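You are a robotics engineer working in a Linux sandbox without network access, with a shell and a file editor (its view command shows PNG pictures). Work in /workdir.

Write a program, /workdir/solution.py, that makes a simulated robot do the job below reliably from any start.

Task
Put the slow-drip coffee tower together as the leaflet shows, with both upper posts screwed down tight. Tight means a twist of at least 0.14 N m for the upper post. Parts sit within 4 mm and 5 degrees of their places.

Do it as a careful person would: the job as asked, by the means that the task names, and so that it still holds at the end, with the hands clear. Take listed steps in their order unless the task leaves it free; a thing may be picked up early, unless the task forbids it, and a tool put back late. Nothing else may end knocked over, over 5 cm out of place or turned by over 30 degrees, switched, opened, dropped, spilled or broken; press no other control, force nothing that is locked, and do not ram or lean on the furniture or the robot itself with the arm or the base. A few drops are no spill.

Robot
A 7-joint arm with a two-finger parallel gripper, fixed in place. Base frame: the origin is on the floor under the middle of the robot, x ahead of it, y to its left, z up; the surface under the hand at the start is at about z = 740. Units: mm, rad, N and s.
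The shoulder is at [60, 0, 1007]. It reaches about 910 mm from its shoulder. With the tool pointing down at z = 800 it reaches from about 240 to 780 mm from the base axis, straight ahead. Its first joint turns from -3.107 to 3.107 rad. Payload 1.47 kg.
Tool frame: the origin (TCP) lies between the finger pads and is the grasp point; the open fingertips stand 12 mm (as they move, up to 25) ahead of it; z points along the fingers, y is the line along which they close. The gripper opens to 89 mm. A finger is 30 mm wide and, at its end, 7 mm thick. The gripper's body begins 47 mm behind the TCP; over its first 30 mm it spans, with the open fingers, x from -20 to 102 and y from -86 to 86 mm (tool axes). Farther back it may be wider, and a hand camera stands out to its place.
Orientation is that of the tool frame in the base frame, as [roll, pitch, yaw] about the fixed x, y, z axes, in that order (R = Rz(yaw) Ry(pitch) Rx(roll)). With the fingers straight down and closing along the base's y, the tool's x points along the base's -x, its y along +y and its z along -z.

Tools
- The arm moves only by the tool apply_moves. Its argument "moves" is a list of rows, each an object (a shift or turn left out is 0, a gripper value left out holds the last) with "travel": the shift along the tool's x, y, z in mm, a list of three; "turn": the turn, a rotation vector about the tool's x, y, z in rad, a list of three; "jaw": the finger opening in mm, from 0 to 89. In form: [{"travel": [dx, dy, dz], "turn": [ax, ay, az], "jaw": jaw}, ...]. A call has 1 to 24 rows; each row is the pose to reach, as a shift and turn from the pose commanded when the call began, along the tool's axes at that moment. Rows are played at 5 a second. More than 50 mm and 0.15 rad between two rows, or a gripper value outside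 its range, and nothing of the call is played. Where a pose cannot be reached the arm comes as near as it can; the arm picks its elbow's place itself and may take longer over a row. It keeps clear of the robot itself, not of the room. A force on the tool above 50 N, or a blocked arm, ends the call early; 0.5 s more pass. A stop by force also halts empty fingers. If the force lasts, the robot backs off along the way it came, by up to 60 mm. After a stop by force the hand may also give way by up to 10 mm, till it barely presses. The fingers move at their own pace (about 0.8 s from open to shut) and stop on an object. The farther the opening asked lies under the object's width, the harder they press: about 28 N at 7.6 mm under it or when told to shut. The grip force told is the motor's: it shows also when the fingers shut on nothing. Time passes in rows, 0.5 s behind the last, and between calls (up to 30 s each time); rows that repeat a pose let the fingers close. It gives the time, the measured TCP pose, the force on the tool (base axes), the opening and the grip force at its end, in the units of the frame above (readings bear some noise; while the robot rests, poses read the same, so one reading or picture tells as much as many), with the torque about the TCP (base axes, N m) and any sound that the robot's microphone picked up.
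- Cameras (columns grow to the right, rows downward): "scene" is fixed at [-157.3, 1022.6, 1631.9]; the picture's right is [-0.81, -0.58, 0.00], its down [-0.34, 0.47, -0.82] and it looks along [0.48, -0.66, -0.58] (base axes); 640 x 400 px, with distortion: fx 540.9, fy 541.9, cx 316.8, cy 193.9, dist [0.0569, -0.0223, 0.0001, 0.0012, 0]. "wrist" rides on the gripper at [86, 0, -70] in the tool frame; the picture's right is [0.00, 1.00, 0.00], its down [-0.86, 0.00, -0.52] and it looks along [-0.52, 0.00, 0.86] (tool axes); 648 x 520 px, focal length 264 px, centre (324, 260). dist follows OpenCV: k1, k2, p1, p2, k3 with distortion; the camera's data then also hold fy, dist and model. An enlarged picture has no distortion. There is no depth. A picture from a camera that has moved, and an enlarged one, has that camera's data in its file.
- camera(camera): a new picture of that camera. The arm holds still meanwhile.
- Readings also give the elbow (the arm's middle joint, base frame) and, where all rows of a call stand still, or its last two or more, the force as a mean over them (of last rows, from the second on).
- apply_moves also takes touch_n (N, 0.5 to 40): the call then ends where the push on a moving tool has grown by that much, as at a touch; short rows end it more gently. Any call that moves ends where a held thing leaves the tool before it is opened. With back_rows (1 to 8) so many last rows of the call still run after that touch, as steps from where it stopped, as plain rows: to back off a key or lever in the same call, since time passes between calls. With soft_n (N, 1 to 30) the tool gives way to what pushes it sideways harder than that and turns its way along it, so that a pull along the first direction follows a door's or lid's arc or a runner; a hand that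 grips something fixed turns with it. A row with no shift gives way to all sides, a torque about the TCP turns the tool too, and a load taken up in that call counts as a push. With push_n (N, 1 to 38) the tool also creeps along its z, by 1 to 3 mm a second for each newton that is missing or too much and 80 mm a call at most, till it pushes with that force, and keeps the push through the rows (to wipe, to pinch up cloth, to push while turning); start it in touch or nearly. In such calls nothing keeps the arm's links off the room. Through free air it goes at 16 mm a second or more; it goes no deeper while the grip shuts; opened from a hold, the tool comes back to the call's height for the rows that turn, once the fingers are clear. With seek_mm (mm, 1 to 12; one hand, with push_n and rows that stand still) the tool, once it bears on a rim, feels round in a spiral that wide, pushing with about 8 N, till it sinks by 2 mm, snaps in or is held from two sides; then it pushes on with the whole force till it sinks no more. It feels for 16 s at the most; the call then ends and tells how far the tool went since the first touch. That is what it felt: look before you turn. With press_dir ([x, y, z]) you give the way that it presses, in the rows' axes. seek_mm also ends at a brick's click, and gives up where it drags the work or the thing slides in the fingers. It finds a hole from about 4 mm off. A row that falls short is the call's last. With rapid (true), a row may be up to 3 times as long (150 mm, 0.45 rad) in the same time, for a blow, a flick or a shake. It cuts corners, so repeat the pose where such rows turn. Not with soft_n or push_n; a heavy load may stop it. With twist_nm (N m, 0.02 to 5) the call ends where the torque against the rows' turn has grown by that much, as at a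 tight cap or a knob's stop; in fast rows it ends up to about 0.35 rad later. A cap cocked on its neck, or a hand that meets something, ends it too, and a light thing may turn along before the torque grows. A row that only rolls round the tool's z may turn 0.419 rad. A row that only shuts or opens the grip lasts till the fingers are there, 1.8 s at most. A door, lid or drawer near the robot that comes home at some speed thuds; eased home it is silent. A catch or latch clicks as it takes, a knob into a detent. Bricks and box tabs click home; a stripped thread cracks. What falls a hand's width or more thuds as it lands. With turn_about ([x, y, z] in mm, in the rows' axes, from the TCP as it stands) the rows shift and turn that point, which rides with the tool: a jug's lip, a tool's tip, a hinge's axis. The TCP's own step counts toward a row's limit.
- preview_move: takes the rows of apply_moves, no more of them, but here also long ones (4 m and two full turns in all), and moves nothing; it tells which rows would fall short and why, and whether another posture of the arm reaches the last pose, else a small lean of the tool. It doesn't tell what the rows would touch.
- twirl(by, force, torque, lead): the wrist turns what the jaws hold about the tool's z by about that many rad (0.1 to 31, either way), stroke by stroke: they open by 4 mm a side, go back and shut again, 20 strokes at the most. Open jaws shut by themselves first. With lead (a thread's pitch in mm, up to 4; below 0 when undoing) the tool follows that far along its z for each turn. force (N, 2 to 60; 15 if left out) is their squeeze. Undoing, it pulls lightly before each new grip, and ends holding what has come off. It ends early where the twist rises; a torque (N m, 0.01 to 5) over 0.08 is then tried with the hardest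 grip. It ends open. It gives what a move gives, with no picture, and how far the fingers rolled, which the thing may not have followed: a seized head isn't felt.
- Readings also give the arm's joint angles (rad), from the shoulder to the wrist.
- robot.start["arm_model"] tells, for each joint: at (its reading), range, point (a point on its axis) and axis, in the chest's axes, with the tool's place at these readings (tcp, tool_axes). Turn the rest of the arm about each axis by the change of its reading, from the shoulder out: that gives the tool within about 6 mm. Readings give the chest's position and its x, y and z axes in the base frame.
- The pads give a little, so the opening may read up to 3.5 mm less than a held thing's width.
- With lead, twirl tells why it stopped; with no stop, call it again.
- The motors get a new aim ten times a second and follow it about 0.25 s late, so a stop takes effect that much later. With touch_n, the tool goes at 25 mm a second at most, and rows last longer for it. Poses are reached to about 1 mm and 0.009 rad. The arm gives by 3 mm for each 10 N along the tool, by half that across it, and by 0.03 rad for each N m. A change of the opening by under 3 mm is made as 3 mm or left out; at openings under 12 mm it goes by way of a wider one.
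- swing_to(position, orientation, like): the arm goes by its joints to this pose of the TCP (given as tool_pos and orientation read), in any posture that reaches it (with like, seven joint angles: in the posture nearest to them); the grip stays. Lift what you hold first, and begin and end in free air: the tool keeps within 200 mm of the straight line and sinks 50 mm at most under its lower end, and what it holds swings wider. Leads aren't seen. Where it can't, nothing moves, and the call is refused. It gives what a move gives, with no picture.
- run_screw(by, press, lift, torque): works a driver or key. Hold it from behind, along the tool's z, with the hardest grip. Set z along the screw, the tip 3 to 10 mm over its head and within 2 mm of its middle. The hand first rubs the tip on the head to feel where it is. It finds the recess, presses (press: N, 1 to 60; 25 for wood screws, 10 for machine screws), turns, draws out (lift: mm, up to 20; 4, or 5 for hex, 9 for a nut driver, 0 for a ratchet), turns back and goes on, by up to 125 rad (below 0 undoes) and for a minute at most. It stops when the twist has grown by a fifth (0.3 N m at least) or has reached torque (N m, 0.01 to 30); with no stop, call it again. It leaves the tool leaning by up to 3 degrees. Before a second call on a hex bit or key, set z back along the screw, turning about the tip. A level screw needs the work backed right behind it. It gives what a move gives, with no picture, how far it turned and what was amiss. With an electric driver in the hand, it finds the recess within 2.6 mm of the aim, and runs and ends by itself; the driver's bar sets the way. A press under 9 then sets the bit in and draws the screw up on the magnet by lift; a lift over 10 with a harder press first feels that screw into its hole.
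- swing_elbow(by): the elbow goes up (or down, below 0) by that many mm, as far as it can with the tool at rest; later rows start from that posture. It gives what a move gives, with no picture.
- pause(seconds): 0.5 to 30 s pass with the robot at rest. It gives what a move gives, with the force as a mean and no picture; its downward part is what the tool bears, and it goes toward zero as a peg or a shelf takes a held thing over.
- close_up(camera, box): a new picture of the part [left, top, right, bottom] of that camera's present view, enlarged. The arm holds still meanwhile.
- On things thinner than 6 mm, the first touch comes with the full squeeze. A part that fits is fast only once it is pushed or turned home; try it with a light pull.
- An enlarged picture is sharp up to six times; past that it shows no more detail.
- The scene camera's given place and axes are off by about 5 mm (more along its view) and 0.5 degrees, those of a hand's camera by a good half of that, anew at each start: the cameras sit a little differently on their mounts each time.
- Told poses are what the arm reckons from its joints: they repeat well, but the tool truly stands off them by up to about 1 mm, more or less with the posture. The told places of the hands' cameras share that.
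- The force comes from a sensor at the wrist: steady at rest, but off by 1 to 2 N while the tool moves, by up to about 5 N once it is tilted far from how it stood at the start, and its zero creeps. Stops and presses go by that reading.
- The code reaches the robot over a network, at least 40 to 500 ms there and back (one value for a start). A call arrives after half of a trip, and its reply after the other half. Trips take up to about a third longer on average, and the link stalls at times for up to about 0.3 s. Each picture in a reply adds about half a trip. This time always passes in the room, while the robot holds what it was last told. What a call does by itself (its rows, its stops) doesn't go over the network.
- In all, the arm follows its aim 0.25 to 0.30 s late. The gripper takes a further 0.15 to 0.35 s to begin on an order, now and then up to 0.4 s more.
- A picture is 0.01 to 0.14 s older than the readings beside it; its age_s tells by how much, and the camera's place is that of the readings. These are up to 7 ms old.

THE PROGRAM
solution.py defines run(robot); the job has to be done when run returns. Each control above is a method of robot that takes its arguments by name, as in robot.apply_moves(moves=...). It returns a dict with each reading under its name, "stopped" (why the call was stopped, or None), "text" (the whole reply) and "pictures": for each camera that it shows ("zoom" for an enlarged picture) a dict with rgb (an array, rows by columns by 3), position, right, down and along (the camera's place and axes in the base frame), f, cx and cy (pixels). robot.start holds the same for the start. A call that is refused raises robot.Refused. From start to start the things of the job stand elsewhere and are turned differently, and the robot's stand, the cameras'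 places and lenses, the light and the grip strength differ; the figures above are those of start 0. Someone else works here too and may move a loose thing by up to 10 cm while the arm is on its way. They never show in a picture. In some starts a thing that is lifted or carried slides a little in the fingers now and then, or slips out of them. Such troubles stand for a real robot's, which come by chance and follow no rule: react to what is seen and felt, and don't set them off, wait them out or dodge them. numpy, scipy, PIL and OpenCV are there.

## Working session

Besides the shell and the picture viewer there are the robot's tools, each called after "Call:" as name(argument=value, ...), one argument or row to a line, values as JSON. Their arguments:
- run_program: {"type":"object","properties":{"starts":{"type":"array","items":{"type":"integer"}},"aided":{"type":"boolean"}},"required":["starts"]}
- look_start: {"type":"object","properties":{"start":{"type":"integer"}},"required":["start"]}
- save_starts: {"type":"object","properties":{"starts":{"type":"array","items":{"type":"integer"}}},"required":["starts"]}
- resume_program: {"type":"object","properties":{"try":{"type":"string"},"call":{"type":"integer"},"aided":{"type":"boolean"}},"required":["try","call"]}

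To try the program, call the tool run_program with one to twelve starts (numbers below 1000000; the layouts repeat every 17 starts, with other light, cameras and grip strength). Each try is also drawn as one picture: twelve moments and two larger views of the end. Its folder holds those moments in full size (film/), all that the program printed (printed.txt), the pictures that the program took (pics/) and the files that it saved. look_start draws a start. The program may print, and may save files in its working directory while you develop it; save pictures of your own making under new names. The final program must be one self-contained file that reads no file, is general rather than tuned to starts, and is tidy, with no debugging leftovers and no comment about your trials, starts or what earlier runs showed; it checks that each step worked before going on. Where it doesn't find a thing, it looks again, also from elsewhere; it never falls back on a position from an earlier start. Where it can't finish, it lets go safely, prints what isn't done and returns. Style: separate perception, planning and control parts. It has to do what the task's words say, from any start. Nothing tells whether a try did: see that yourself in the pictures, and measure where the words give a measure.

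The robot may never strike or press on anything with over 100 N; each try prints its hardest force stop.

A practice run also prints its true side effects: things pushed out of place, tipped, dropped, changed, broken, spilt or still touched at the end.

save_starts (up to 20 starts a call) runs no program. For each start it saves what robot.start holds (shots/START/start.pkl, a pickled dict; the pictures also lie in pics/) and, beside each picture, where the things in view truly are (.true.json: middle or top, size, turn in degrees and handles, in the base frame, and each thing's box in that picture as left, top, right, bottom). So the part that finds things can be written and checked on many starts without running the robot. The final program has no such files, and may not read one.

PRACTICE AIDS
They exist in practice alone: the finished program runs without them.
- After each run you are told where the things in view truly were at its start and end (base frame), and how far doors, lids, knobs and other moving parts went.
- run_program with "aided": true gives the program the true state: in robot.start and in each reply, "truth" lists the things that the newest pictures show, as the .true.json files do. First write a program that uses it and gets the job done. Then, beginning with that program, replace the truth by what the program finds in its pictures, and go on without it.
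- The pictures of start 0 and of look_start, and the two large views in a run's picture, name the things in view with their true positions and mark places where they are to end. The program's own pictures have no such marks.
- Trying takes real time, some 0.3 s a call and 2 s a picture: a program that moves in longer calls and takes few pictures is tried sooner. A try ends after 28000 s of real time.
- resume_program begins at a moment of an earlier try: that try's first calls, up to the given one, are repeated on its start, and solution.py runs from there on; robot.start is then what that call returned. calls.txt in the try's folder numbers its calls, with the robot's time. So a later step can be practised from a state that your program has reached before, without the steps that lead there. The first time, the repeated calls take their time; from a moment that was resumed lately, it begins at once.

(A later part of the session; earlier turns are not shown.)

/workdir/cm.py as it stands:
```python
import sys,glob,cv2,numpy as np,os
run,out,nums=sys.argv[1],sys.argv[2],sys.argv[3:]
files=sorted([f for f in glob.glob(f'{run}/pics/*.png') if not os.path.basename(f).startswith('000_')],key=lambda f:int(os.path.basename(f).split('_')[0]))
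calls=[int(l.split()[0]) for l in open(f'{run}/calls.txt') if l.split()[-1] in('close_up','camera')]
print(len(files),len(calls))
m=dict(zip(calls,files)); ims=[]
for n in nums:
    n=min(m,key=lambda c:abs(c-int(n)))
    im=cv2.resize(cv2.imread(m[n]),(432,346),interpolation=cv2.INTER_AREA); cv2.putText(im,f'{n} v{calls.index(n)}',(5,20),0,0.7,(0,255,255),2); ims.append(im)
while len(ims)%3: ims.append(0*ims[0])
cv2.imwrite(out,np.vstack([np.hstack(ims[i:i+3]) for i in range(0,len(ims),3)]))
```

Call:
run_program(
  starts=[260,261,262,263,264,265,266,267,268,269,270,271],
)

```text
start 260: the program ran to its end; ended at 1730 s after 755 calls; force stops 0; side effects: none; picture: runs/031_start260/film.png
truly, at the start (base frame, mm): tower base middle [377.0, 433.0, 793.0], turned 38.0 degrees; drip server middle [13.0, 501.0, 762.0], turned -142.0 degrees; server funnel middle [92.0, 449.0, 749.0], turned 77.0 degrees; grounds cylinder middle [170.0, 671.0, 786.0], turned -42.0 degrees; drip spreader middle [0.0, 690.0, 760.0], turned 159.0 degrees; drip valve middle [147.0, 609.0, 767.0], turned -4.0 degrees; water globe middle [233.0, 614.0, 790.0], turned -42.0 degrees; globe lid middle [-43.0, 578.0, 754.0], turned -153.0 degrees; post finial middle [104.0, 664.0, 762.0], turned 140.0 degrees; tower shelf middle [218.0, 725.0, 762.0], turned -42.0 degrees; drip server middle [433.0, 200.0, 772.0], turned -45.0 degrees; server funnel middle [493.0, 139.0, 759.0], turned -45.0 degrees; grounds cylinder middle [752.0, 171.0, 774.0], turned 136.0 degrees; drip spreader middle [573.0, 55.0, 763.0], turned -30.0 degrees; drip valve middle [426.0, 279.0, 757.0], turned 5.0 degrees; water globe middle [456.0, 338.0, 766.0], turned 49.0 degrees
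truly, at the end (base frame, mm): tower base middle [377.0, 433.0, 793.0], turned 38.0 degrees; drip server middle [413.0, 461.0, 774.0], turned -143.0 degrees; server funnel middle [342.0, 405.0, 799.0], turned 62.0 degrees; grounds cylinder middle [343.0, 405.0, 851.0], turned -75.0 degrees; drip spreader middle [414.0, 462.0, 886.0], turned 86.0 degrees; drip valve middle [413.0, 461.0, 927.0], turned -6.0 degrees; water globe middle [414.0, 461.0, 966.0], turned -68.0 degrees; globe lid middle [413.0, 461.0, 1007.0], turned -166.0 degrees; post finial middle [293.0, 366.0, 938.0], turned 103.0 degrees; tower shelf middle [378.0, 433.0, 922.0], turned -142.0 degrees; drip server middle [343.0, 405.0, 774.0], turned 15.0 degrees; server funnel middle [413.0, 460.0, 799.0], turned 0.0 degrees; grounds cylinder middle [413.0, 462.0, 851.0], turned -142.0 degrees; drip spreader middle [343.0, 406.0, 886.0], turned 22.0 degrees; drip valve middle [343.0, 405.0, 927.0], turned 14.0 degrees; water globe middle [343.0, 406.0, 966.0], turned -50.0 degrees
Trouble: a valve is not where it was.
The tower is complete.

start 261: the program ran to its end; ended at 1635 s after 716 calls; force stops 0; side effects: none; picture: runs/031_start261/film.png
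truly, at the start (base frame, mm): tower base middle [455.0, 458.0, 793.0], turned 43.0 degrees; drip server middle [199.0, 504.0, 772.0], turned -45.0 degrees; server funnel middle [139.0, 564.0, 759.0], turned -45.0 degrees; grounds cylinder middle [238.0, 663.0, 786.0], turned -45.0 degrees; drip spreader middle [119.0, 647.0, 763.0], turned -146.0 degrees; drip valve middle [130.0, 465.0, 757.0], turned -96.0 degrees; water globe middle [396.0, 520.0, 766.0], turned -171.0 degrees; globe lid middle [189.0, 613.0, 764.0], turned -45.0 degrees; post finial middle [24.0, 664.0, 752.0], turned -65.0 degrees; tower shelf middle [290.0, 714.0, 762.0], turned -45.0 degrees; drip server middle [503.0, 200.0, 772.0], turned -45.0 degrees; server funnel middle [643.0, 92.0, 759.0], turned 16.0 degrees; grounds cylinder middle [662.0, 239.0, 786.0], turned -45.0 degrees; drip spreader middle [735.0, 65.0, 753.0], turned 33.0 degrees; drip valve middle [469.0, 265.0, 757.0], turned -22.0 degrees; water globe middle [602.0, 299.0, 790.0], turned -45.0 degrees
truly, at the end (base frame, mm): tower base middle [454.0, 457.0, 793.0], turned 42.0 degrees; drip server middle [421.0, 426.0, 774.0], turned -90.0 degrees; server funnel middle [422.0, 426.0, 799.0], turned -69.0 degrees; grounds cylinder middle [421.0, 427.0, 851.0], turned -58.0 degrees; drip spreader middle [420.0, 426.0, 886.0], turned -177.0 degrees; drip valve middle [488.0, 486.0, 927.0], turned -93.0 degrees; water globe middle [422.0, 426.0, 966.0], turned 6.0 degrees; globe lid middle [423.0, 427.0, 1007.0], turned -63.0 degrees; post finial middle [374.0, 384.0, 938.0], turned 36.0 degrees; tower shelf middle [454.0, 456.0, 829.0], turned -138.0 degrees; drip server middle [487.0, 486.0, 774.0], turned -25.0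 degrees; server funnel middle [488.0, 487.0, 799.0], turned 47.0 degrees; grounds cylinder middle [487.0, 486.0, 851.0], turned 51.0 degrees; drip spreader middle [487.0, 485.0, 886.0], turned -52.0 degrees; drip valve middle [422.0, 426.0, 927.0], turned -7.0 degrees; water globe middle [488.0, 486.0, 966.0], turned -31.0 degrees
Trouble: it is not plain how a shelf sits in the fingers.
The tower is complete.

start 262: the program ran to its end; ended at 1683 s after 829 calls; force stops 0; side effects: none; picture: runs/031_start262/film.png
truly, at the start (base frame, mm): tower base middle [452.0, 143.0, 793.0], turned -28.0 degrees; drip server middle [291.0, 319.0, 768.0], turned -133.0 degrees; server funnel middle [400.0, 393.0, 759.0], turned 55.0 degrees; grounds cylinder middle [487.0, 400.0, 786.0], turned -90.0 degrees; drip spreader middle [412.0, 539.0, 760.0], turned 161.0 degrees; drip valve middle [417.0, 315.0, 769.0], turned -90.0 degrees; water globe middle [487.0, 315.0, 790.0], turned -90.0 degrees; globe lid middle [278.0, 453.0, 754.0], turned -112.0 degrees; post finial middle [357.0, 573.0, 752.0], turned -79.0 degrees; tower shelf middle [560.0, 400.0, 762.0], turned -90.0 degrees; drip server middle [316.0, -58.0, 769.0], turned -37.0 degrees; server funnel middle [347.0, -200.0, 759.0], turned -90.0 degrees; grounds cylinder middle [421.0, -170.0, 771.0], turned 76.0 degrees; drip spreader middle [351.0, -329.0, 763.0], turned 91.0 degrees; drip valve middle [391.0, -123.0, 762.0], turned 60.0 degrees; water globe middle [400.0, -78.0, 784.0], turned 100.0 degrees
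truly, at the end (base frame, mm): tower base middle [452.0, 143.0, 793.0], turned -28.0 degrees; drip server middle [413.0, 164.0, 774.0], turned -113.0 degrees; server funnel middle [493.0, 120.0, 799.0], turned 31.0 degrees; grounds cylinder middle [494.0, 121.0, 851.0], turned -134.0 degrees; drip spreader middle [495.0, 122.0, 886.0], turned 100.0 degrees; drip valve middle [493.0, 122.0, 927.0], turned -113.0 degrees; water globe middle [493.0, 122.0, 966.0], turned -100.0 degrees; globe lid middle [493.0, 123.0, 1007.0], turned -90.0 degrees; post finial middle [358.0, 194.0, 938.0], turned 14.0 degrees; tower shelf middle [453.0, 143.0, 829.0], turned 152.0 degrees; drip server middle [493.0, 120.0, 774.0], turned 105.0 degrees; server funnel middle [412.0, 163.0, 799.0], turned -55.0 degrees; grounds cylinder middle [414.0, 165.0, 851.0], turned 15.0 degrees; drip spreader middle [413.0, 166.0, 886.0], turned 166.0 degrees; drip valve middle [413.0, 165.0, 927.0], turned -29.0 degrees; water globe middle [413.0, 164.0, 966.0], turned 138.0 degrees
The tower is complete.

start 263: the program ran to its end; ended at 1662 s after 749 calls; force stops 0; side effects: none; picture: runs/031_start263/film.png
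truly, at the start (base frame, mm): tower base middle [460.0, 407.0, 793.0], turned -105.0 degrees; drip server middle [179.0, 496.0, 772.0], turned 138.0 degrees; server funnel middle [27.0, 521.0, 750.0], turned 3.0 degrees; grounds cylinder middle [203.0, 627.0, 786.0], turned -45.0 degrees; drip spreader middle [39.0, 614.0, 763.0], turned 45.0 degrees; drip valve middle [94.0, 450.0, 757.0], turned 65.0 degrees; water globe middle [263.0, 567.0, 790.0], turned -45.0 degrees; globe lid middle [153.0, 578.0, 764.0], turned -45.0 degrees; post finial middle [46.0, 706.0, 752.0], turned 83.0 degrees; tower shelf middle [254.0, 679.0, 762.0], turned -45.0 degrees; drip server middle [468.0, 164.0, 772.0], turned -45.0 degrees; server funnel middle [528.0, 104.0, 759.0], turned -45.0 degrees; grounds cylinder middle [719.0, 53.0, 774.0], turned 94.0 degrees; drip spreader middle [607.0, 52.0, 763.0], turned 111.0 degrees; drip valve middle [518.0, 214.0, 769.0], turned -45.0 degrees; water globe middle [567.0, 263.0, 790.0], turned -45.0 degrees
truly, at the end (base frame, mm): tower base middle [460.0, 407.0, 793.0], turned -105.0 degrees; drip server middle [471.0, 450.0, 774.0], turned 151.0 degrees; server funnel middle [471.0, 450.0, 799.0], turned -2.0 degrees; grounds cylinder middle [449.0, 364.0, 851.0], turned -76.0 degrees; drip spreader middle [472.0, 453.0, 886.0], turned 7.0 degrees; drip valve middle [472.0, 451.0, 927.0], turned 19.0 degrees; water globe middle [472.0, 452.0, 966.0], turned -72.0 degrees; globe lid middle [472.0, 452.0, 1007.0], turned -74.0 degrees; post finial middle [487.0, 512.0, 938.0], turned 113.0 degrees; tower shelf middle [460.0, 407.0, 922.0], turned -105.0 degrees; drip server middle [450.0, 363.0, 774.0], turned 15.0 degrees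; server funnel middle [450.0, 364.0, 799.0], turned -16.0 degrees; grounds cylinder middle [471.0, 452.0, 851.0], turned 14.0 degrees; drip spreader middle [449.0, 365.0, 886.0], turned 153.0 degrees; drip valve middle [449.0, 364.0, 927.0], turned -29.0 degrees; water globe middle [449.0, 364.0, 966.0], turned -31.0 degrees
Trouble: the fingers have not closed on a cylinder as they should.
The tower is complete.

start 264: the program ran to its end; ended at 1732 s after 695 calls; force stops 0; side effects: none; picture: runs/031_start264/film.png
truly, at the start (base frame, mm): tower base middle [304.0, 388.0, 793.0], turned -127.0 degrees; drip server middle [93.0, 468.0, 772.0], turned -45.0 degrees; server funnel middle [-71.0, 519.0, 749.0], turned 124.0 degrees; grounds cylinder middle [132.0, 627.0, 786.0], turned -45.0 degrees; drip spreader middle [51.0, 774.0, 753.0], turned 144.0 degrees; drip valve middle [41.0, 419.0, 757.0], turned 144.0 degrees; water globe middle [192.0, 567.0, 790.0], turned -45.0 degrees; globe lid middle [-91.0, 608.0, 759.0], turned -95.0 degrees; post finial middle [-9.0, 620.0, 762.0], turned -46.0 degrees; tower shelf middle [184.0, 679.0, 762.0], turned -45.0 degrees; drip server middle [347.0, 142.0, 769.0], turned 86.0 degrees; server funnel middle [457.0, 104.0, 759.0], turned -45.0 degrees; grounds cylinder middle [634.0, 35.0, 774.0], turned 140.0 degrees; drip spreader middle [518.0, 44.0, 763.0], turned -45.0 degrees; drip valve middle [445.0, 187.0, 767.0], turned -36.0 degrees; water globe middle [446.0, 311.0, 767.0], turned 52.0 degrees
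truly, at the end (base frame, mm): tower base middle [305.0, 388.0, 793.0], turned -127.0 degrees; drip server middle [278.0, 352.0, 774.0], turned -75.0 degrees; server funnel middle [332.0, 423.0, 799.0], turned 108.0 degrees; grounds cylinder middle [278.0, 353.0, 851.0], turned -76.0 degrees; drip spreader middle [333.0, 425.0, 886.0], turned 129.0 degrees; drip valve middle [332.0, 424.0, 927.0], turned 127.0 degrees; water globe middle [332.0, 424.0, 966.0], turned -56.0 degrees; globe lid middle [333.0, 425.0, 1007.0], turned -170.0 degrees; post finial middle [370.0, 475.0, 938.0], turned -81.0 degrees; tower shelf middle [305.0, 388.0, 829.0], turned -127.0 degrees; drip server middle [332.0, 424.0, 774.0], turned -96.0 degrees; server funnel middle [279.0, 353.0, 799.0], turned 0.0 degrees; grounds cylinder middle [332.0, 425.0, 851.0], turned -164.0 degrees; drip spreader middle [279.0, 353.0, 886.0], turned 14.0 degrees; drip valve middle [278.0, 353.0, 927.0], turned -12.0 degrees; water globe middle [278.0, 353.0, 966.0], turned -21.0 degrees
The tower is complete.

start 265: the program ran to its end; ended at 2405 s after 1136 calls; force stops 0; side effects: none; picture: runs/031_start265/film.png
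truly, at the start (base frame, mm): tower base middle [456.0, 415.0, 793.0], turned -131.0 degrees; drip server middle [200.0, 436.0, 770.0], turned 140.0 degrees; server funnel middle [109.0, 491.0, 749.0], turned 41.0 degrees; grounds cylinder middle [274.0, 627.0, 786.0], turned -45.0 degrees; drip spreader middle [57.0, 622.0, 753.0], turned 70.0 degrees; drip valve middle [284.0, 518.0, 769.0], turned -45.0 degrees; water globe middle [334.0, 567.0, 790.0], turned -45.0 degrees; globe lid middle [224.0, 578.0, 764.0], turned -45.0 degrees; post finial middle [191.0, 618.0, 762.0], turned 97.0 degrees; tower shelf middle [325.0, 679.0, 762.0], turned -45.0 degrees; drip server middle [521.0, 159.0, 772.0], turned -127.0 degrees; server funnel middle [599.0, 106.0, 759.0], turned -54.0 degrees; grounds cylinder middle [835.0, 43.0, 762.0], turned -142.0 degrees; drip spreader middle [790.0, 62.0, 753.0], turned 110.0 degrees; drip valve middle [469.0, 255.0, 757.0], turned -74.0 degrees; water globe middle [661.0, 175.0, 777.0], turned -152.0 degrees
truly, at the end (base frame, mm): tower base middle [452.0, 411.0, 793.0], turned -131.0 degrees; drip server middle [423.0, 376.0, 774.0], turned 141.0 degrees; server funnel middle [481.0, 445.0, 799.0], turned 29.0 degrees; grounds cylinder middle [424.0, 378.0, 851.0], turned -154.0 degrees; drip spreader middle [424.0, 378.0, 886.0], turned 34.0 degrees; drip valve middle [424.0, 377.0, 927.0], turned -64.0 degrees; water globe middle [424.0, 377.0, 966.0], turned -54.0 degrees; globe lid middle [425.0, 378.0, 1007.0], turned -156.0 degrees; post finial middle [382.0, 329.0, 938.0], turned 72.0 degrees; tower shelf middle [453.0, 412.0, 829.0], turned -131.0 degrees; drip server middle [481.0, 445.0, 774.0], turned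 -123.0 degrees; server funnel middle [423.0, 376.0, 799.0], turned -29.0 degrees; grounds cylinder middle [482.0, 446.0, 851.0], turned 143.0 degrees; drip spreader middle [483.0, 446.0, 886.0], turned 142.0 degrees; drip valve middle [482.0, 446.0, 927.0], turned 60.0 degrees; water globe middle [482.0, 447.0, 966.0], turned -60.0 degrees
Trouble: the hand met something on its way down.
Trouble: the hand met something on its way down.
Trouble: a post does not sit right.
Trouble: a cylinder has slid too far in the fingers.
Trouble: it is not plain how a shelf sits in the fingers.
Trouble: a move was stopped (stopped in row 4: the held thing left the tool; the commanded pose is now the measured one).
The tower is complete.

start 266: the program ran to its end; ended at 1415 s after 686 calls; force stops 0; side effects: none; picture: runs/031_start266/film.png
truly, at the start (base frame, mm): tower base middle [470.0, 111.0, 793.0], turned -94.0 degrees; drip server middle [347.0, 315.0, 772.0], turned -90.0 degrees; server funnel middle [280.0, 438.0, 749.0], turned -72.0 degrees; grounds cylinder middle [487.0, 400.0, 786.0], turned -90.0 degrees; drip spreader middle [442.0, 548.0, 753.0], turned 100.0 degrees; drip valve middle [364.0, 372.0, 767.0], turned 92.0 degrees; water globe middle [487.0, 315.0, 790.0], turned -90.0 degrees; globe lid middle [417.0, 400.0, 764.0], turned -90.0 degrees; post finial middle [372.0, 505.0, 762.0], turned -107.0 degrees; tower shelf middle [560.0, 400.0, 762.0], turned -90.0 degrees; drip server middle [347.0, -115.0, 772.0], turned -90.0 degrees; server funnel middle [458.0, -371.0, 749.0], turned 161.0 degrees; grounds cylinder middle [516.0, -139.0, 774.0], turned 3.0 degrees; drip spreader middle [389.0, -271.0, 763.0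], turned 68.0 degrees; drip valve middle [497.0, -91.0, 767.0], turned -24.0 degrees; water globe middle [358.0, -18.0, 774.0], turned -61.0 degrees
truly, at the end (base frame, mm): tower base middle [470.0, 111.0, 793.0], turned -94.0 degrees; drip server middle [473.0, 156.0, 774.0], turned -90.0 degrees; server funnel middle [466.0, 66.0, 799.0], turned -58.0 degrees; grounds cylinder middle [475.0, 155.0, 851.0], turned -116.0 degrees; drip spreader middle [475.0, 155.0, 886.0], turned 93.0 degrees; drip valve middle [474.0, 155.0, 927.0], turned 66.0 degrees; water globe middle [475.0, 155.0, 966.0], turned -105.0 degrees; globe lid middle [475.0, 156.0, 1007.0], turned -121.0 degrees; post finial middle [478.0, 219.0, 938.0], turned -124.0 degrees; tower shelf middle [471.0, 111.0, 829.0], turned -94.0 degrees; drip server middle [467.0, 66.0, 774.0], turned 0.0 degrees; server funnel middle [473.0, 155.0, 799.0], turned 85.0 degrees; grounds cylinder middle [467.0, 66.0, 851.0], turned -84.0 degrees; drip spreader middle [467.0, 66.0, 886.0], turned 117.0 degrees; drip valve middle [467.0, 65.0, 927.0], turned -7.0 degrees; water globe middle [468.0, 65.0, 966.0], turned -42.0 degrees
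The tower is complete.

start 267: the program ran to its end; ended at 1805 s after 713 calls; force stops 0; side effects: none; picture: runs/031_start267/film.png
truly, at the start (base frame, mm): tower base middle [487.0, -19.0, 793.0], turned 21.0 degrees; drip server middle [331.0, 403.0, 762.0], turned -56.0 degrees; server funnel middle [358.0, 276.0, 757.0], turned 169.0 degrees; grounds cylinder middle [542.0, 282.0, 786.0], turned -92.0 degrees; drip spreader middle [489.0, 373.0, 763.0], turned -76.0 degrees; drip valve middle [345.0, 204.0, 757.0], turned -122.0 degrees; water globe middle [504.0, 206.0, 784.0], turned 90.0 degrees; globe lid middle [472.0, 284.0, 764.0], turned -92.0 degrees; post finial middle [398.0, 484.0, 752.0], turned 101.0 degrees; tower shelf middle [615.0, 280.0, 762.0], turned -92.0 degrees; drip server middle [395.0, -154.0, 768.0], turned -106.0 degrees; server funnel middle [397.0, -374.0, 759.0], turned -1.0 degrees; grounds cylinder middle [537.0, -300.0, 786.0], turned -90.0 degrees; drip spreader middle [431.0, -470.0, 753.0], turned 119.0 degrees; drip valve middle [509.0, -152.0, 757.0], turned -145.0 degrees; water globe middle [537.0, -215.0, 790.0], turned -90.0 degrees
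truly, at the end (base frame, mm): tower base middle [487.0, -19.0, 793.0], turned 21.0 degrees; drip server middle [530.0, -2.0, 774.0], turned -134.0 degrees; server funnel middle [445.0, -35.0, 799.0], turned 160.0 degrees; grounds cylinder middle [530.0, -2.0, 851.0], turned -126.0 degrees; drip spreader middle [446.0, -35.0, 886.0], turned -124.0 degrees; drip valve middle [530.0, -3.0, 927.0], turned -162.0 degrees; water globe middle [531.0, -3.0, 966.0], turned 88.0 degrees; globe lid middle [445.0, -36.0, 1007.0], turned -136.0 degrees; post finial middle [588.0, 20.0, 938.0], turned -165.0 degrees; tower shelf middle [488.0, -19.0, 922.0], turned -159.0 degrees; drip server middle [446.0, -35.0, 774.0], turned -22.0 degrees; server funnel middle [531.0, -2.0, 799.0], turned 38.0 degrees; grounds cylinder middle [446.0, -35.0, 851.0], turned -33.0 degrees; drip spreader middle [530.0, -2.0, 886.0], turned -171.0 degrees; drip valve middle [446.0, -35.0, 927.0], turned -106.0 degrees; water globe middle [446.0, -35.0, 966.0], turned -66.0 degrees
Trouble: the fingers have not closed on a spreader as they should.
The tower is complete.

start 268: the program ran to its end; ended at 1604 s after 725 calls; force stops 0; side effects: none; picture: runs/031_start268/film.png
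truly, at the start (base frame, mm): tower base middle [385.0, 467.0, 793.0], turned -40.0 degrees; drip server middle [-79.0, 609.0, 762.0], turned -136.0 degrees; server funnel middle [104.0, 588.0, 759.0], turned -150.0 degrees; grounds cylinder middle [167.0, 663.0, 786.0], turned -45.0 degrees; drip spreader middle [6.0, 699.0, 759.0], turned 153.0 degrees; drip valve middle [178.0, 553.0, 769.0], turned -45.0 degrees; water globe middle [227.0, 603.0, 790.0], turned -45.0 degrees; globe lid middle [101.0, 460.0, 759.0], turned 131.0 degrees; post finial middle [60.0, 798.0, 752.0], turned 94.0 degrees; tower shelf middle [219.0, 714.0, 762.0], turned -45.0 degrees; drip server middle [411.0, 198.0, 772.0], turned 35.0 degrees; server funnel middle [493.0, 139.0, 759.0], turned -45.0 degrees; grounds cylinder middle [631.0, 50.0, 774.0], turned -88.0 degrees; drip spreader middle [553.0, 79.0, 763.0], turned -45.0 degrees; drip valve middle [379.0, 267.0, 757.0], turned 137.0 degrees; water globe middle [532.0, 299.0, 790.0], turned -45.0 degrees
truly, at the end (base frame, mm): tower base middle [385.0, 467.0, 793.0], turned -40.0 degrees; drip server middle [351.0, 497.0, 774.0], turned -93.0 degrees; server funnel middle [351.0, 497.0, 799.0], turned -165.0 degrees; grounds cylinder middle [420.0, 439.0, 851.0], turned -12.0 degrees; drip spreader middle [351.0, 499.0, 886.0], turned 82.0 degrees; drip valve middle [351.0, 498.0, 927.0], turned -50.0 degrees; water globe middle [351.0, 498.0, 966.0], turned -46.0 degrees; globe lid middle [351.0, 498.0, 1007.0], turned 149.0 degrees; post finial middle [303.0, 537.0, 938.0], turned 62.0 degrees; tower shelf middle [385.0, 468.0, 829.0], turned -41.0 degrees; drip server middle [419.0, 438.0, 774.0], turned 36.0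 degrees; server funnel middle [419.0, 438.0, 799.0], turned -30.0 degrees; grounds cylinder middle [351.0, 498.0, 851.0], turned 0.0 degrees; drip spreader middle [420.0, 438.0, 886.0], turned -2.0 degrees; drip valve middle [420.0, 438.0, 927.0], turned 135.0 degrees; water globe middle [419.0, 438.0, 966.0], turned -27.0 degrees
Trouble: a server is not where it was.
The tower is complete.

start 269: the program ran to its end; ended at 1582 s after 702 calls; force stops 0; side effects: none; picture: runs/031_start269/film.png
truly, at the start (base frame, mm): tower base middle [481.0, -17.0, 793.0], turned -149.0 degrees; drip server middle [298.0, 208.0, 769.0], turned -80.0 degrees; server funnel middle [347.0, 300.0, 759.0], turned -90.0 degrees; grounds cylinder middle [487.0, 300.0, 786.0], turned -90.0 degrees; drip spreader middle [505.0, 468.0, 753.0], turned -118.0 degrees; drip valve middle [294.0, 357.0, 757.0], turned 159.0 degrees; water globe middle [487.0, 215.0, 790.0], turned -90.0 degrees; globe lid middle [417.0, 300.0, 764.0], turned -90.0 degrees; post finial middle [364.0, 458.0, 752.0], turned 136.0 degrees; tower shelf middle [560.0, 300.0, 762.0], turned -90.0 degrees; drip server middle [335.0, -194.0, 772.0], turned 125.0 degrees; server funnel middle [347.0, -300.0, 759.0], turned -90.0 degrees; grounds cylinder middle [481.0, -336.0, 784.0], turned 92.0 degrees; drip spreader middle [418.0, -369.0, 763.0], turned 142.0 degrees; drip valve middle [425.0, -251.0, 767.0], turned 153.0 degrees; water globe middle [445.0, -181.0, 784.0], turned -146.0 degrees
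truly, at the end (base frame, mm): tower base middle [481.0, -17.0, 793.0], turned -149.0 degrees; drip server middle [520.0, 6.0, 774.0], turned 127.0 degrees; server funnel middle [520.0, 6.0, 799.0], turned -141.0 degrees; grounds cylinder middle [520.0, 6.0, 851.0], turned -156.0 degrees; drip spreader middle [520.0, 6.0, 886.0], turned -22.0 degrees; drip valve middle [521.0, 6.0, 927.0], turned 96.0 degrees; water globe middle [521.0, 6.0, 966.0], turned -124.0 degrees; globe lid middle [443.0, -40.0, 1007.0], turned -142.0 degrees; post finial middle [574.0, 39.0, 938.0], turned 152.0 degrees; tower shelf middle [481.0, -17.0, 922.0], turned -149.0 degrees; drip server middle [444.0, -40.0, 774.0], turned 170.0 degrees; server funnel middle [443.0, -40.0, 799.0], turned -51.0 degrees; grounds cylinder middle [442.0, -41.0, 851.0], turned 151.0 degrees; drip spreader middle [442.0, -41.0, 886.0], turned 176.0 degrees; drip valve middle [443.0, -41.0, 927.0], turned -163.0 degrees; water globe middle [443.0, -40.0, 966.0], turned -120.0 degrees
The tower is complete.

start 270: the program ran to its end; ended at 1947 s after 925 calls; force stops 0; side effects: none; picture: runs/031_start270/film.png
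truly, at the start (base frame, mm): tower base middle [395.0, 422.0, 793.0], turned 74.0 degrees; drip server middle [117.0, 506.0, 772.0], turned 14.0 degrees; server funnel middle [-28.0, 551.0, 749.0], turned -65.0 degrees; grounds cylinder middle [185.0, 682.0, 775.0], turned -157.0 degrees; drip spreader middle [43.0, 630.0, 763.0], turned 99.0 degrees; drip valve middle [171.0, 466.0, 767.0], turned -2.0 degrees; water globe middle [274.0, 571.0, 790.0], turned -42.0 degrees; globe lid middle [164.0, 576.0, 764.0], turned -42.0 degrees; post finial middle [97.0, 715.0, 752.0], turned 101.0 degrees; tower shelf middle [261.0, 683.0, 762.0], turned -43.0 degrees; drip server middle [409.0, 189.0, 769.0], turned 130.0 degrees; server funnel middle [560.0, 124.0, 759.0], turned 128.0 degrees; grounds cylinder middle [627.0, 203.0, 786.0], turned -45.0 degrees; drip spreader middle [766.0, 105.0, 753.0], turned -24.0 degrees; drip valve middle [515.0, 309.0, 757.0], turned -168.0 degrees; water globe middle [567.0, 263.0, 790.0], turned -45.0 degrees
truly, at the end (base frame, mm): tower base middle [396.0, 423.0, 793.0], turned 74.0 degrees; drip server middle [409.0, 467.0, 774.0], turned -55.0 degrees; server funnel middle [409.0, 467.0, 799.0], turned -87.0 degrees; grounds cylinder middle [384.0, 380.0, 851.0], turned 90.0 degrees; drip spreader middle [385.0, 381.0, 886.0], turned 61.0 degrees; drip valve middle [384.0, 380.0, 927.0], turned -19.0 degrees; water globe middle [409.0, 464.0, 966.0], turned -63.0 degrees; globe lid middle [384.0, 380.0, 1007.0], turned -71.0 degrees; post finial middle [425.0, 526.0, 938.0], turned 26.0 degrees; tower shelf middle [397.0, 423.0, 829.0], turned -106.0 degrees; drip server middle [383.0, 379.0, 774.0], turned -125.0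 degrees; server funnel middle [384.0, 379.0, 799.0], turned 167.0 degrees; grounds cylinder middle [409.0, 467.0, 851.0], turned 5.0 degrees; drip spreader middle [409.0, 467.0, 886.0], turned 1.0 degrees; drip valve middle [409.0, 465.0, 927.0], turned -13.0 degrees; water globe middle [384.0, 379.0, 966.0], turned -28.0 degrees
Trouble: a move was stopped (stopped in row 7: the held thing left the tool; the commanded pose is now the measured one).
Trouble: a valve could not be lifted.
The tower is complete.

start 271: the program ran to its end; ended at 1598 s after 747 calls; force stops 0; side effects: none; picture: runs/031_start271/film.png
truly, at the start (base frame, mm): tower base middle [418.0, 402.0, 793.0], turned -138.0 degrees; drip server middle [223.0, 425.0, 772.0], turned 96.0 degrees; server funnel middle [122.0, 472.0, 759.0], turned -125.0 degrees; grounds cylinder middle [238.0, 592.0, 786.0], turned -45.0 degrees; drip spreader middle [31.0, 587.0, 758.0], turned -15.0 degrees; drip valve middle [236.0, 512.0, 767.0], turned -140.0 degrees; water globe middle [298.0, 532.0, 790.0], turned -45.0 degrees; globe lid middle [189.0, 542.0, 764.0], turned -45.0 degrees; post finial middle [175.0, 606.0, 762.0], turned 149.0 degrees; tower shelf middle [290.0, 643.0, 762.0], turned -45.0 degrees; drip server middle [462.0, 109.0, 769.0], turned -180.0 degrees; server funnel middle [637.0, 60.0, 759.0], turned -71.0 degrees; grounds cylinder middle [602.0, 136.0, 784.0], turned 127.0 degrees; drip spreader middle [752.0, 59.0, 760.0], turned 89.0 degrees; drip valve middle [454.0, 216.0, 757.0], turned -179.0 degrees; water globe middle [608.0, 232.0, 790.0], turned -45.0 degrees
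truly, at the end (base frame, mm): tower base middle [418.0, 402.0, 793.0], turned -139.0 degrees; drip server middle [385.0, 373.0, 774.0], turned 66.0 degrees; server funnel middle [386.0, 374.0, 799.0], turned -147.0 degrees; grounds cylinder middle [384.0, 373.0, 851.0], turned -88.0 degrees; drip spreader middle [384.0, 373.0, 886.0], turned 75.0 degrees; drip valve middle [452.0, 433.0, 927.0], turned -154.0 degrees; water globe middle [385.0, 374.0, 966.0], turned -59.0 degrees; globe lid middle [384.0, 373.0, 1007.0], turned -73.0 degrees; post finial middle [337.0, 331.0, 938.0], turned 114.0 degrees; tower shelf middle [417.0, 402.0, 829.0], turned -138.0 degrees; drip server middle [451.0, 433.0, 774.0], turned -147.0 degrees; server funnel middle [452.0, 433.0, 799.0], turned -3.0 degrees; grounds cylinder middle [452.0, 432.0, 851.0], turned 129.0 degrees; drip spreader middle [452.0, 433.0, 886.0], turned -144.0 degrees; drip valve middle [384.0, 373.0, 927.0], turned -153.0 degrees; water globe middle [452.0, 434.0, 966.0], turned -24.0 degrees
The tower is complete.
```

```bash
cd /workdir; ls runs/031_start265 runs/031_start265/film; python3 - <<'E'
import cv2,glob,numpy as np,os
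ims=[]
for s in range(260,272):
    f=sorted([f for f in glob.glob(f'runs/031_start{s}/pics/*.png')],key=lambda f:int(os.path.basename(f).split('_')[0]))
    im=cv2.resize(cv2.imread(f[-1]),(400,320),interpolation=cv2.INTER_AREA); cv2.putText(im,str(s),(5,20),0,0.7,(0,255,255),2); ims.append(im)
cv2.imwrite('tmp/m.png',np.vstack([np.hstack(ims[i:i+4]) for i in range(0,12,4)]))
E
grep -c . runs/031_start265/calls.txt; grep twirl runs/031_start265/calls.txt
```

```text
runs/031_start265:
calls.txt
film
film.png
pics
printed.txt
solution.py

runs/031_start265/film:
00_0s.png
01_55s.png
02_102s.png
03_204s.png
04_335s.png
05_468s.png
06_797s.png
07_1069s.png
08_1362s.png
09_1687s.png
10_1973s.png
11_2405s.png
1136
395 796.8 s twirl
396 840.4 s twirl
543 1212.8 s twirl
544 1257.0 s twirl
```

View /workdir/tmp/m.png

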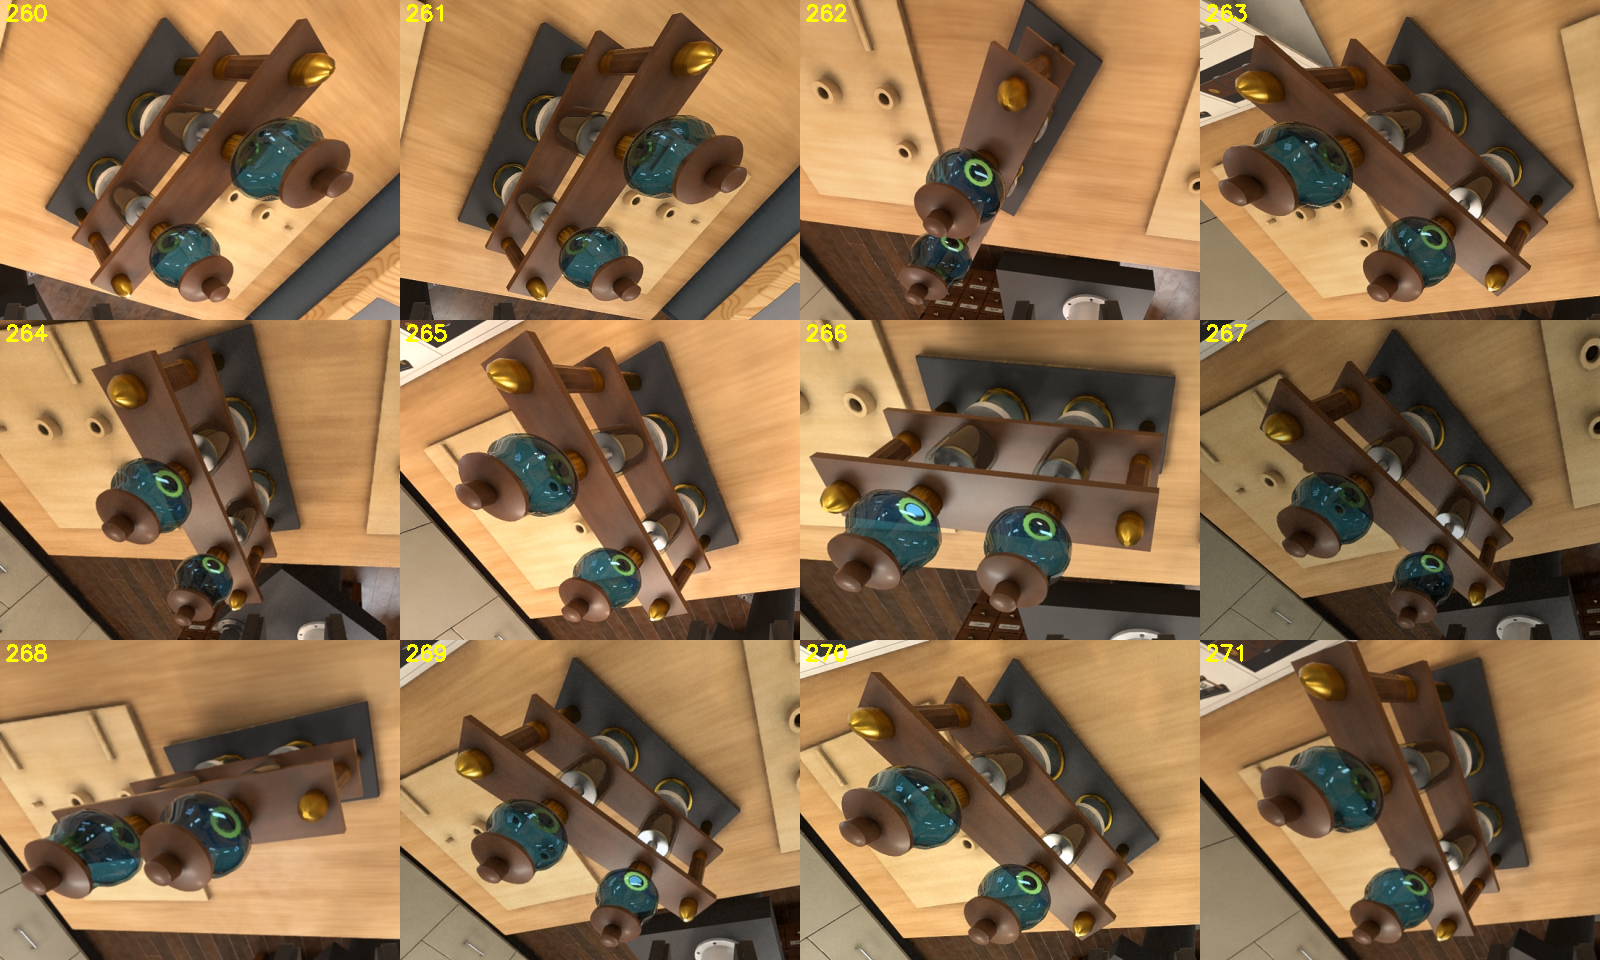

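View /workdir/runs/031_start265/film.png

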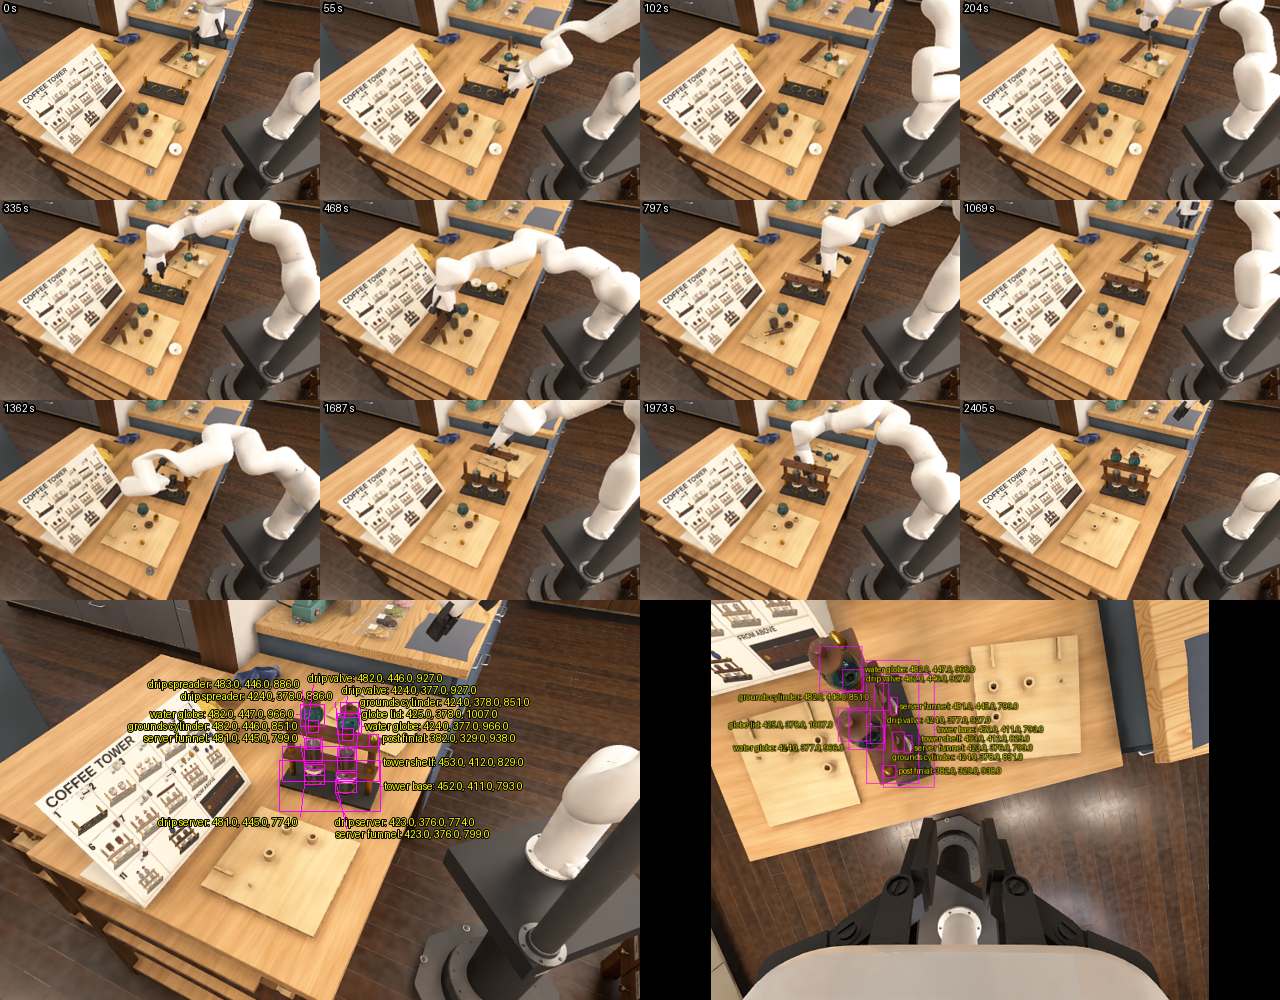

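```bash
cd /workdir; python3 - <<'E'
import cv2,glob,numpy as np,os
def pics(s):
    run=f'runs/031_start{s}'
    files=sorted([f for f in glob.glob(f'{run}/pics/*.png') if not os.path.basename(f).startswith('000_')],key=lambda f:int(os.path.basename(f).split('_')[0]))
    calls=[int(l.split()[0]) for l in open(f'{run}/calls.txt') if l.split()[-1] in('close_up','camera')]
    return list(zip(calls,files))
sel=pics(262)[-5:-4]+pics(268)[-5:-4]+[p for p in pics(265) if 397<p[0]<543]
ims=[]
for c,f in sel:
    im=cv2.resize(cv2.imread(f),(200,160),interpolation=cv2.INTER_AREA); cv2.putText(im,str(c),(5,16),0,0.5,(0,255,255),1); ims.append(im)
while len(ims)%8: ims.append(0*ims[0])
cv2.imwrite('tmp/m.png',np.vstack([np.hstack(ims[i:i+8]) for i in range(0,len(ims),8)]))
E
sed -n 397,440p runs/031_start265/calls.txt | awk '{printf "%s:%s:%s ", $1,$2,substr($4,1,3)}'
```

```text
397:841.6:app 398:842.8:app 399:844.6:app 400:846.3:app 401:847.6:app 402:848.8:swi 403:849.9:swi 404:849.9:clo 405:851.6:app 406:851.7:clo 407:883.1:app 408:885.0:app 409:888.6:app 410:890.2:app 411:890.3:clo 412:891.4:app 413:895.0:app 414:896.3:app 415:896.3:clo 416:899.8:app 417:901.8:app 418:903.5:app 419:904.7:app 420:906.3:app 421:911.7:app 422:913.4:app 423:915.2:app 424:915.2:clo 425:916.5:app 426:920.7:app 427:921.9:app 428:924.9:app 429:929.0:app 430:929.0:clo 431:932.5:app 432:932.6:clo 433:936.0:app 434:937.1:swi 435:938.3:swi 436:938.4:clo 437:942.0:app 438:942.1:clo 439:947.1:app 440:947.2:clo 
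```

View /workdir/tmp/m.png

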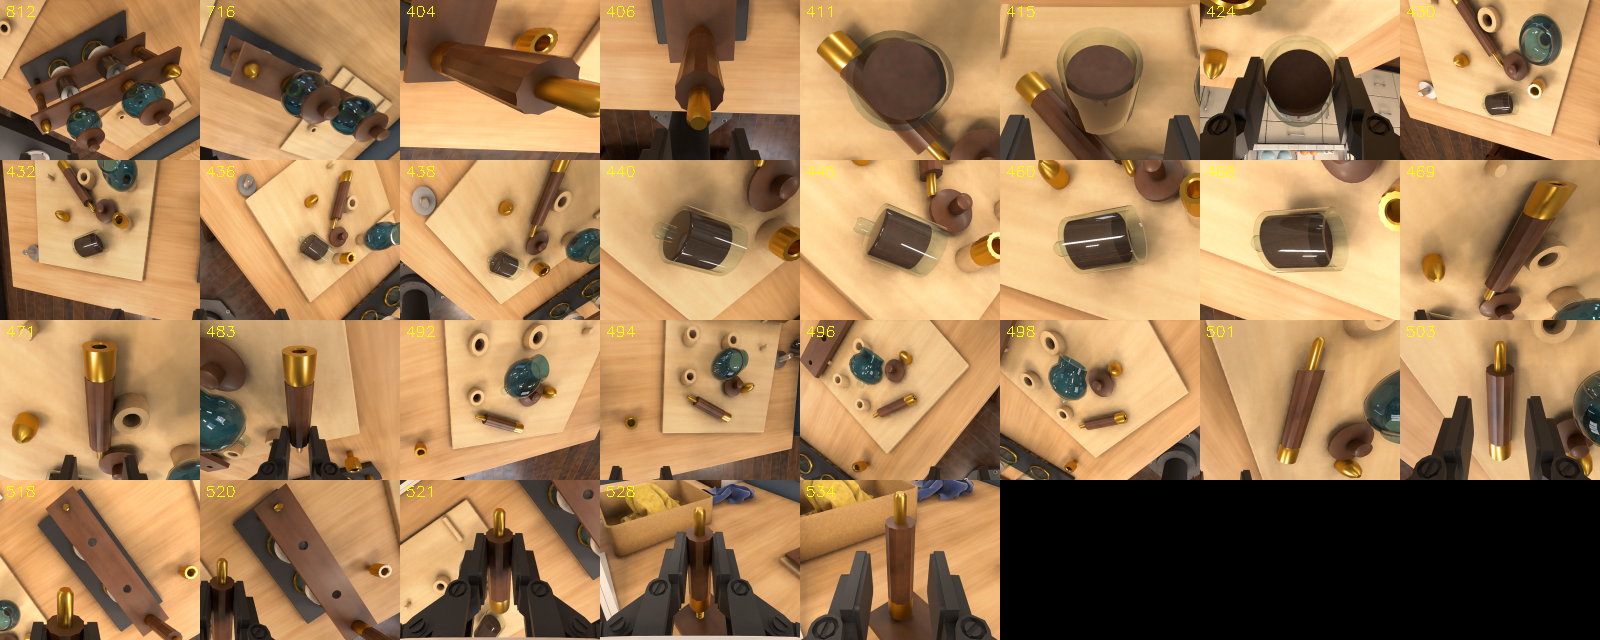

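```bash
cd /workdir; cat > pm.py <<'E'
import cv2,glob,numpy as np,os,sys
run,lo,hi=sys.argv[1],int(sys.argv[2]),int(sys.argv[3])
files=sorted([f for f in glob.glob(f'{run}/pics/*.png') if not os.path.basename(f).startswith('000_')],key=lambda f:int(os.path.basename(f).split('_')[0]))
calls=[int(l.split()[0]) for l in open(f'{run}/calls.txt') if l.split()[-1] in('close_up','camera')]
ims=[]
for c,f in zip(calls,files):
    if lo<=c<=hi:
        im=cv2.resize(cv2.imread(f),(200,160),interpolation=cv2.INTER_AREA); cv2.putText(im,str(c),(5,16),0,0.5,(0,255,255),1); ims.append(im)
while len(ims)%8: ims.append(0*ims[0])
cv2.imwrite('tmp/m.png',np.vstack([np.hstack(ims[i:i+8]) for i in range(0,len(ims),8)]))
E
python3 pm.py runs/031_start265 235 396
```

```text
(no output)
```

View /workdir/tmp/m.png

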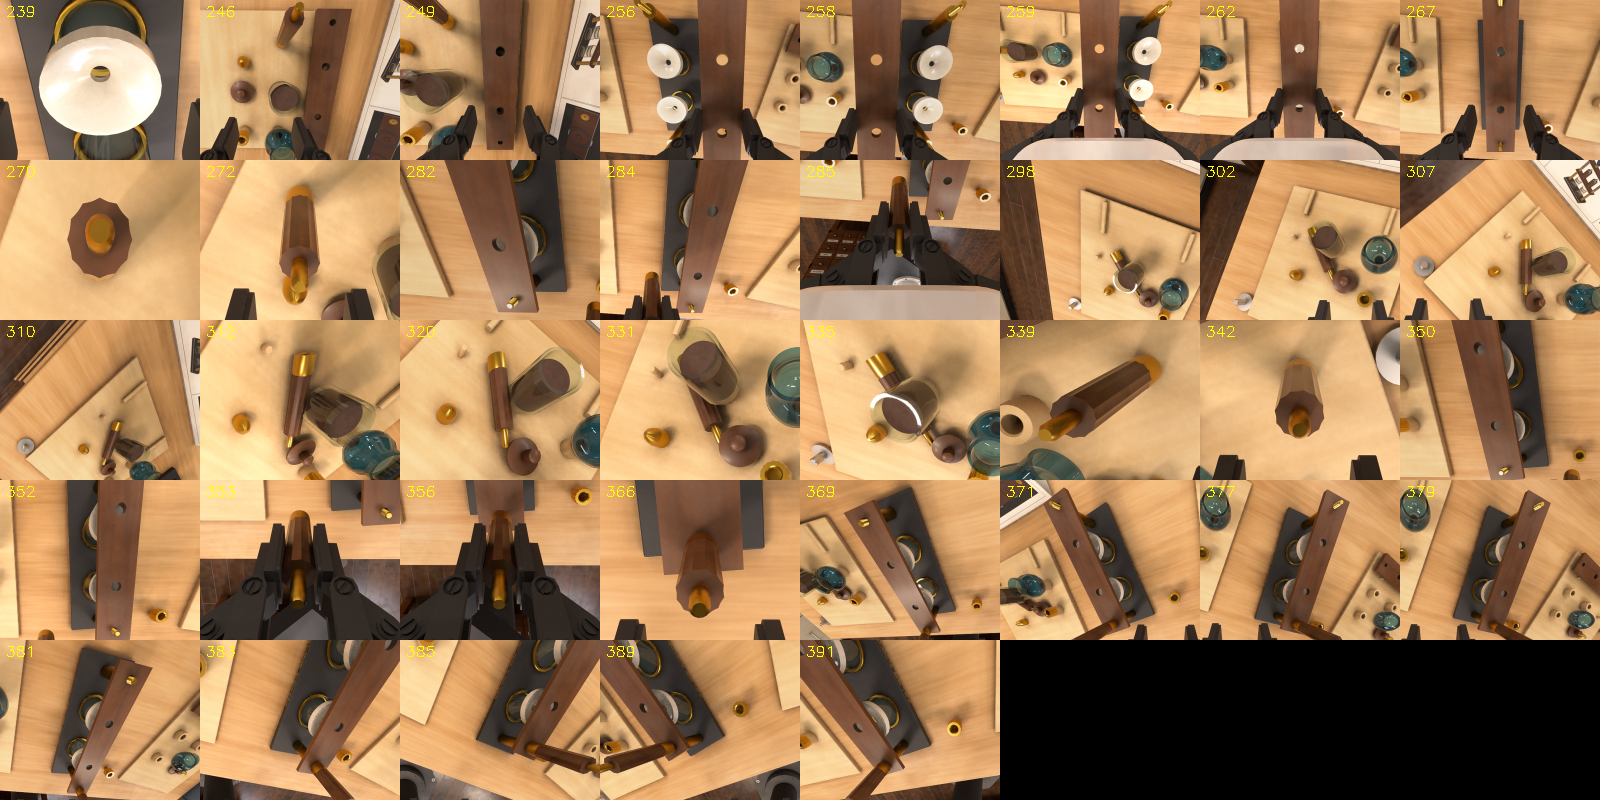

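```bash
cd /workdir; sed -n 273,297p runs/031_start265/calls.txt | awk '{printf "%s:%s:%s ", $1,$2,substr($4,1,3)}'; echo; sed -n 353,367p runs/031_start265/calls.txt | awk '{printf "%s:%s:%s ", $1,$2,substr($4,1,3)}'; echo; python3 cm.py runs/031_start265 tmp/m.png 272 284 285 342 353 356; grep -h -B3 "not plain" runs/029*/log.txt runs/030*/log.txt | cut -c1-150
```

```text
273:505.3:app 274:506.5:app 275:508.1:app 276:509.4:app 277:510.6:app 278:514.0:app 279:515.0:app 280:516.5:app 281:518.7:app 282:518.8:clo 283:521.5:app 284:521.6:clo 285:522.1:clo 286:524.0:app 287:526.0:app 288:526.8:app 289:528.2:app 290:531.8:app 291:533.1:app 292:534.6:app 293:535.7:app 294:536.9:app 295:540.6:app 296:545.3:app 297:549.3:app 
353:660.8:clo 354:662.9:app 355:664.5:app 356:664.5:clo 357:665.6:app 358:668.0:app 359:669.3:app 360:671.4:app 361:673.1:app 362:675.8:app 363:677.5:app 364:678.7:app 365:682.3:app 366:682.4:clo 367:684.8:app 
266 266
[522 128 c283]     carried 0 left 316 z 802 0s
[533 129 c289]     measure base [74, 75] d [-0.01  0.15 -0.07] [ 0.  -0.   0.1] score 0.53
[533 129 c290]     SLID 76 d [0.16 0.03 0.26] [-0.1  0.6 -0.9] score 0.44
[533 129 c290] TROUBLE it is not plain how a shelf sits in the fingers [388.3 510.  894.2] 50.0
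```

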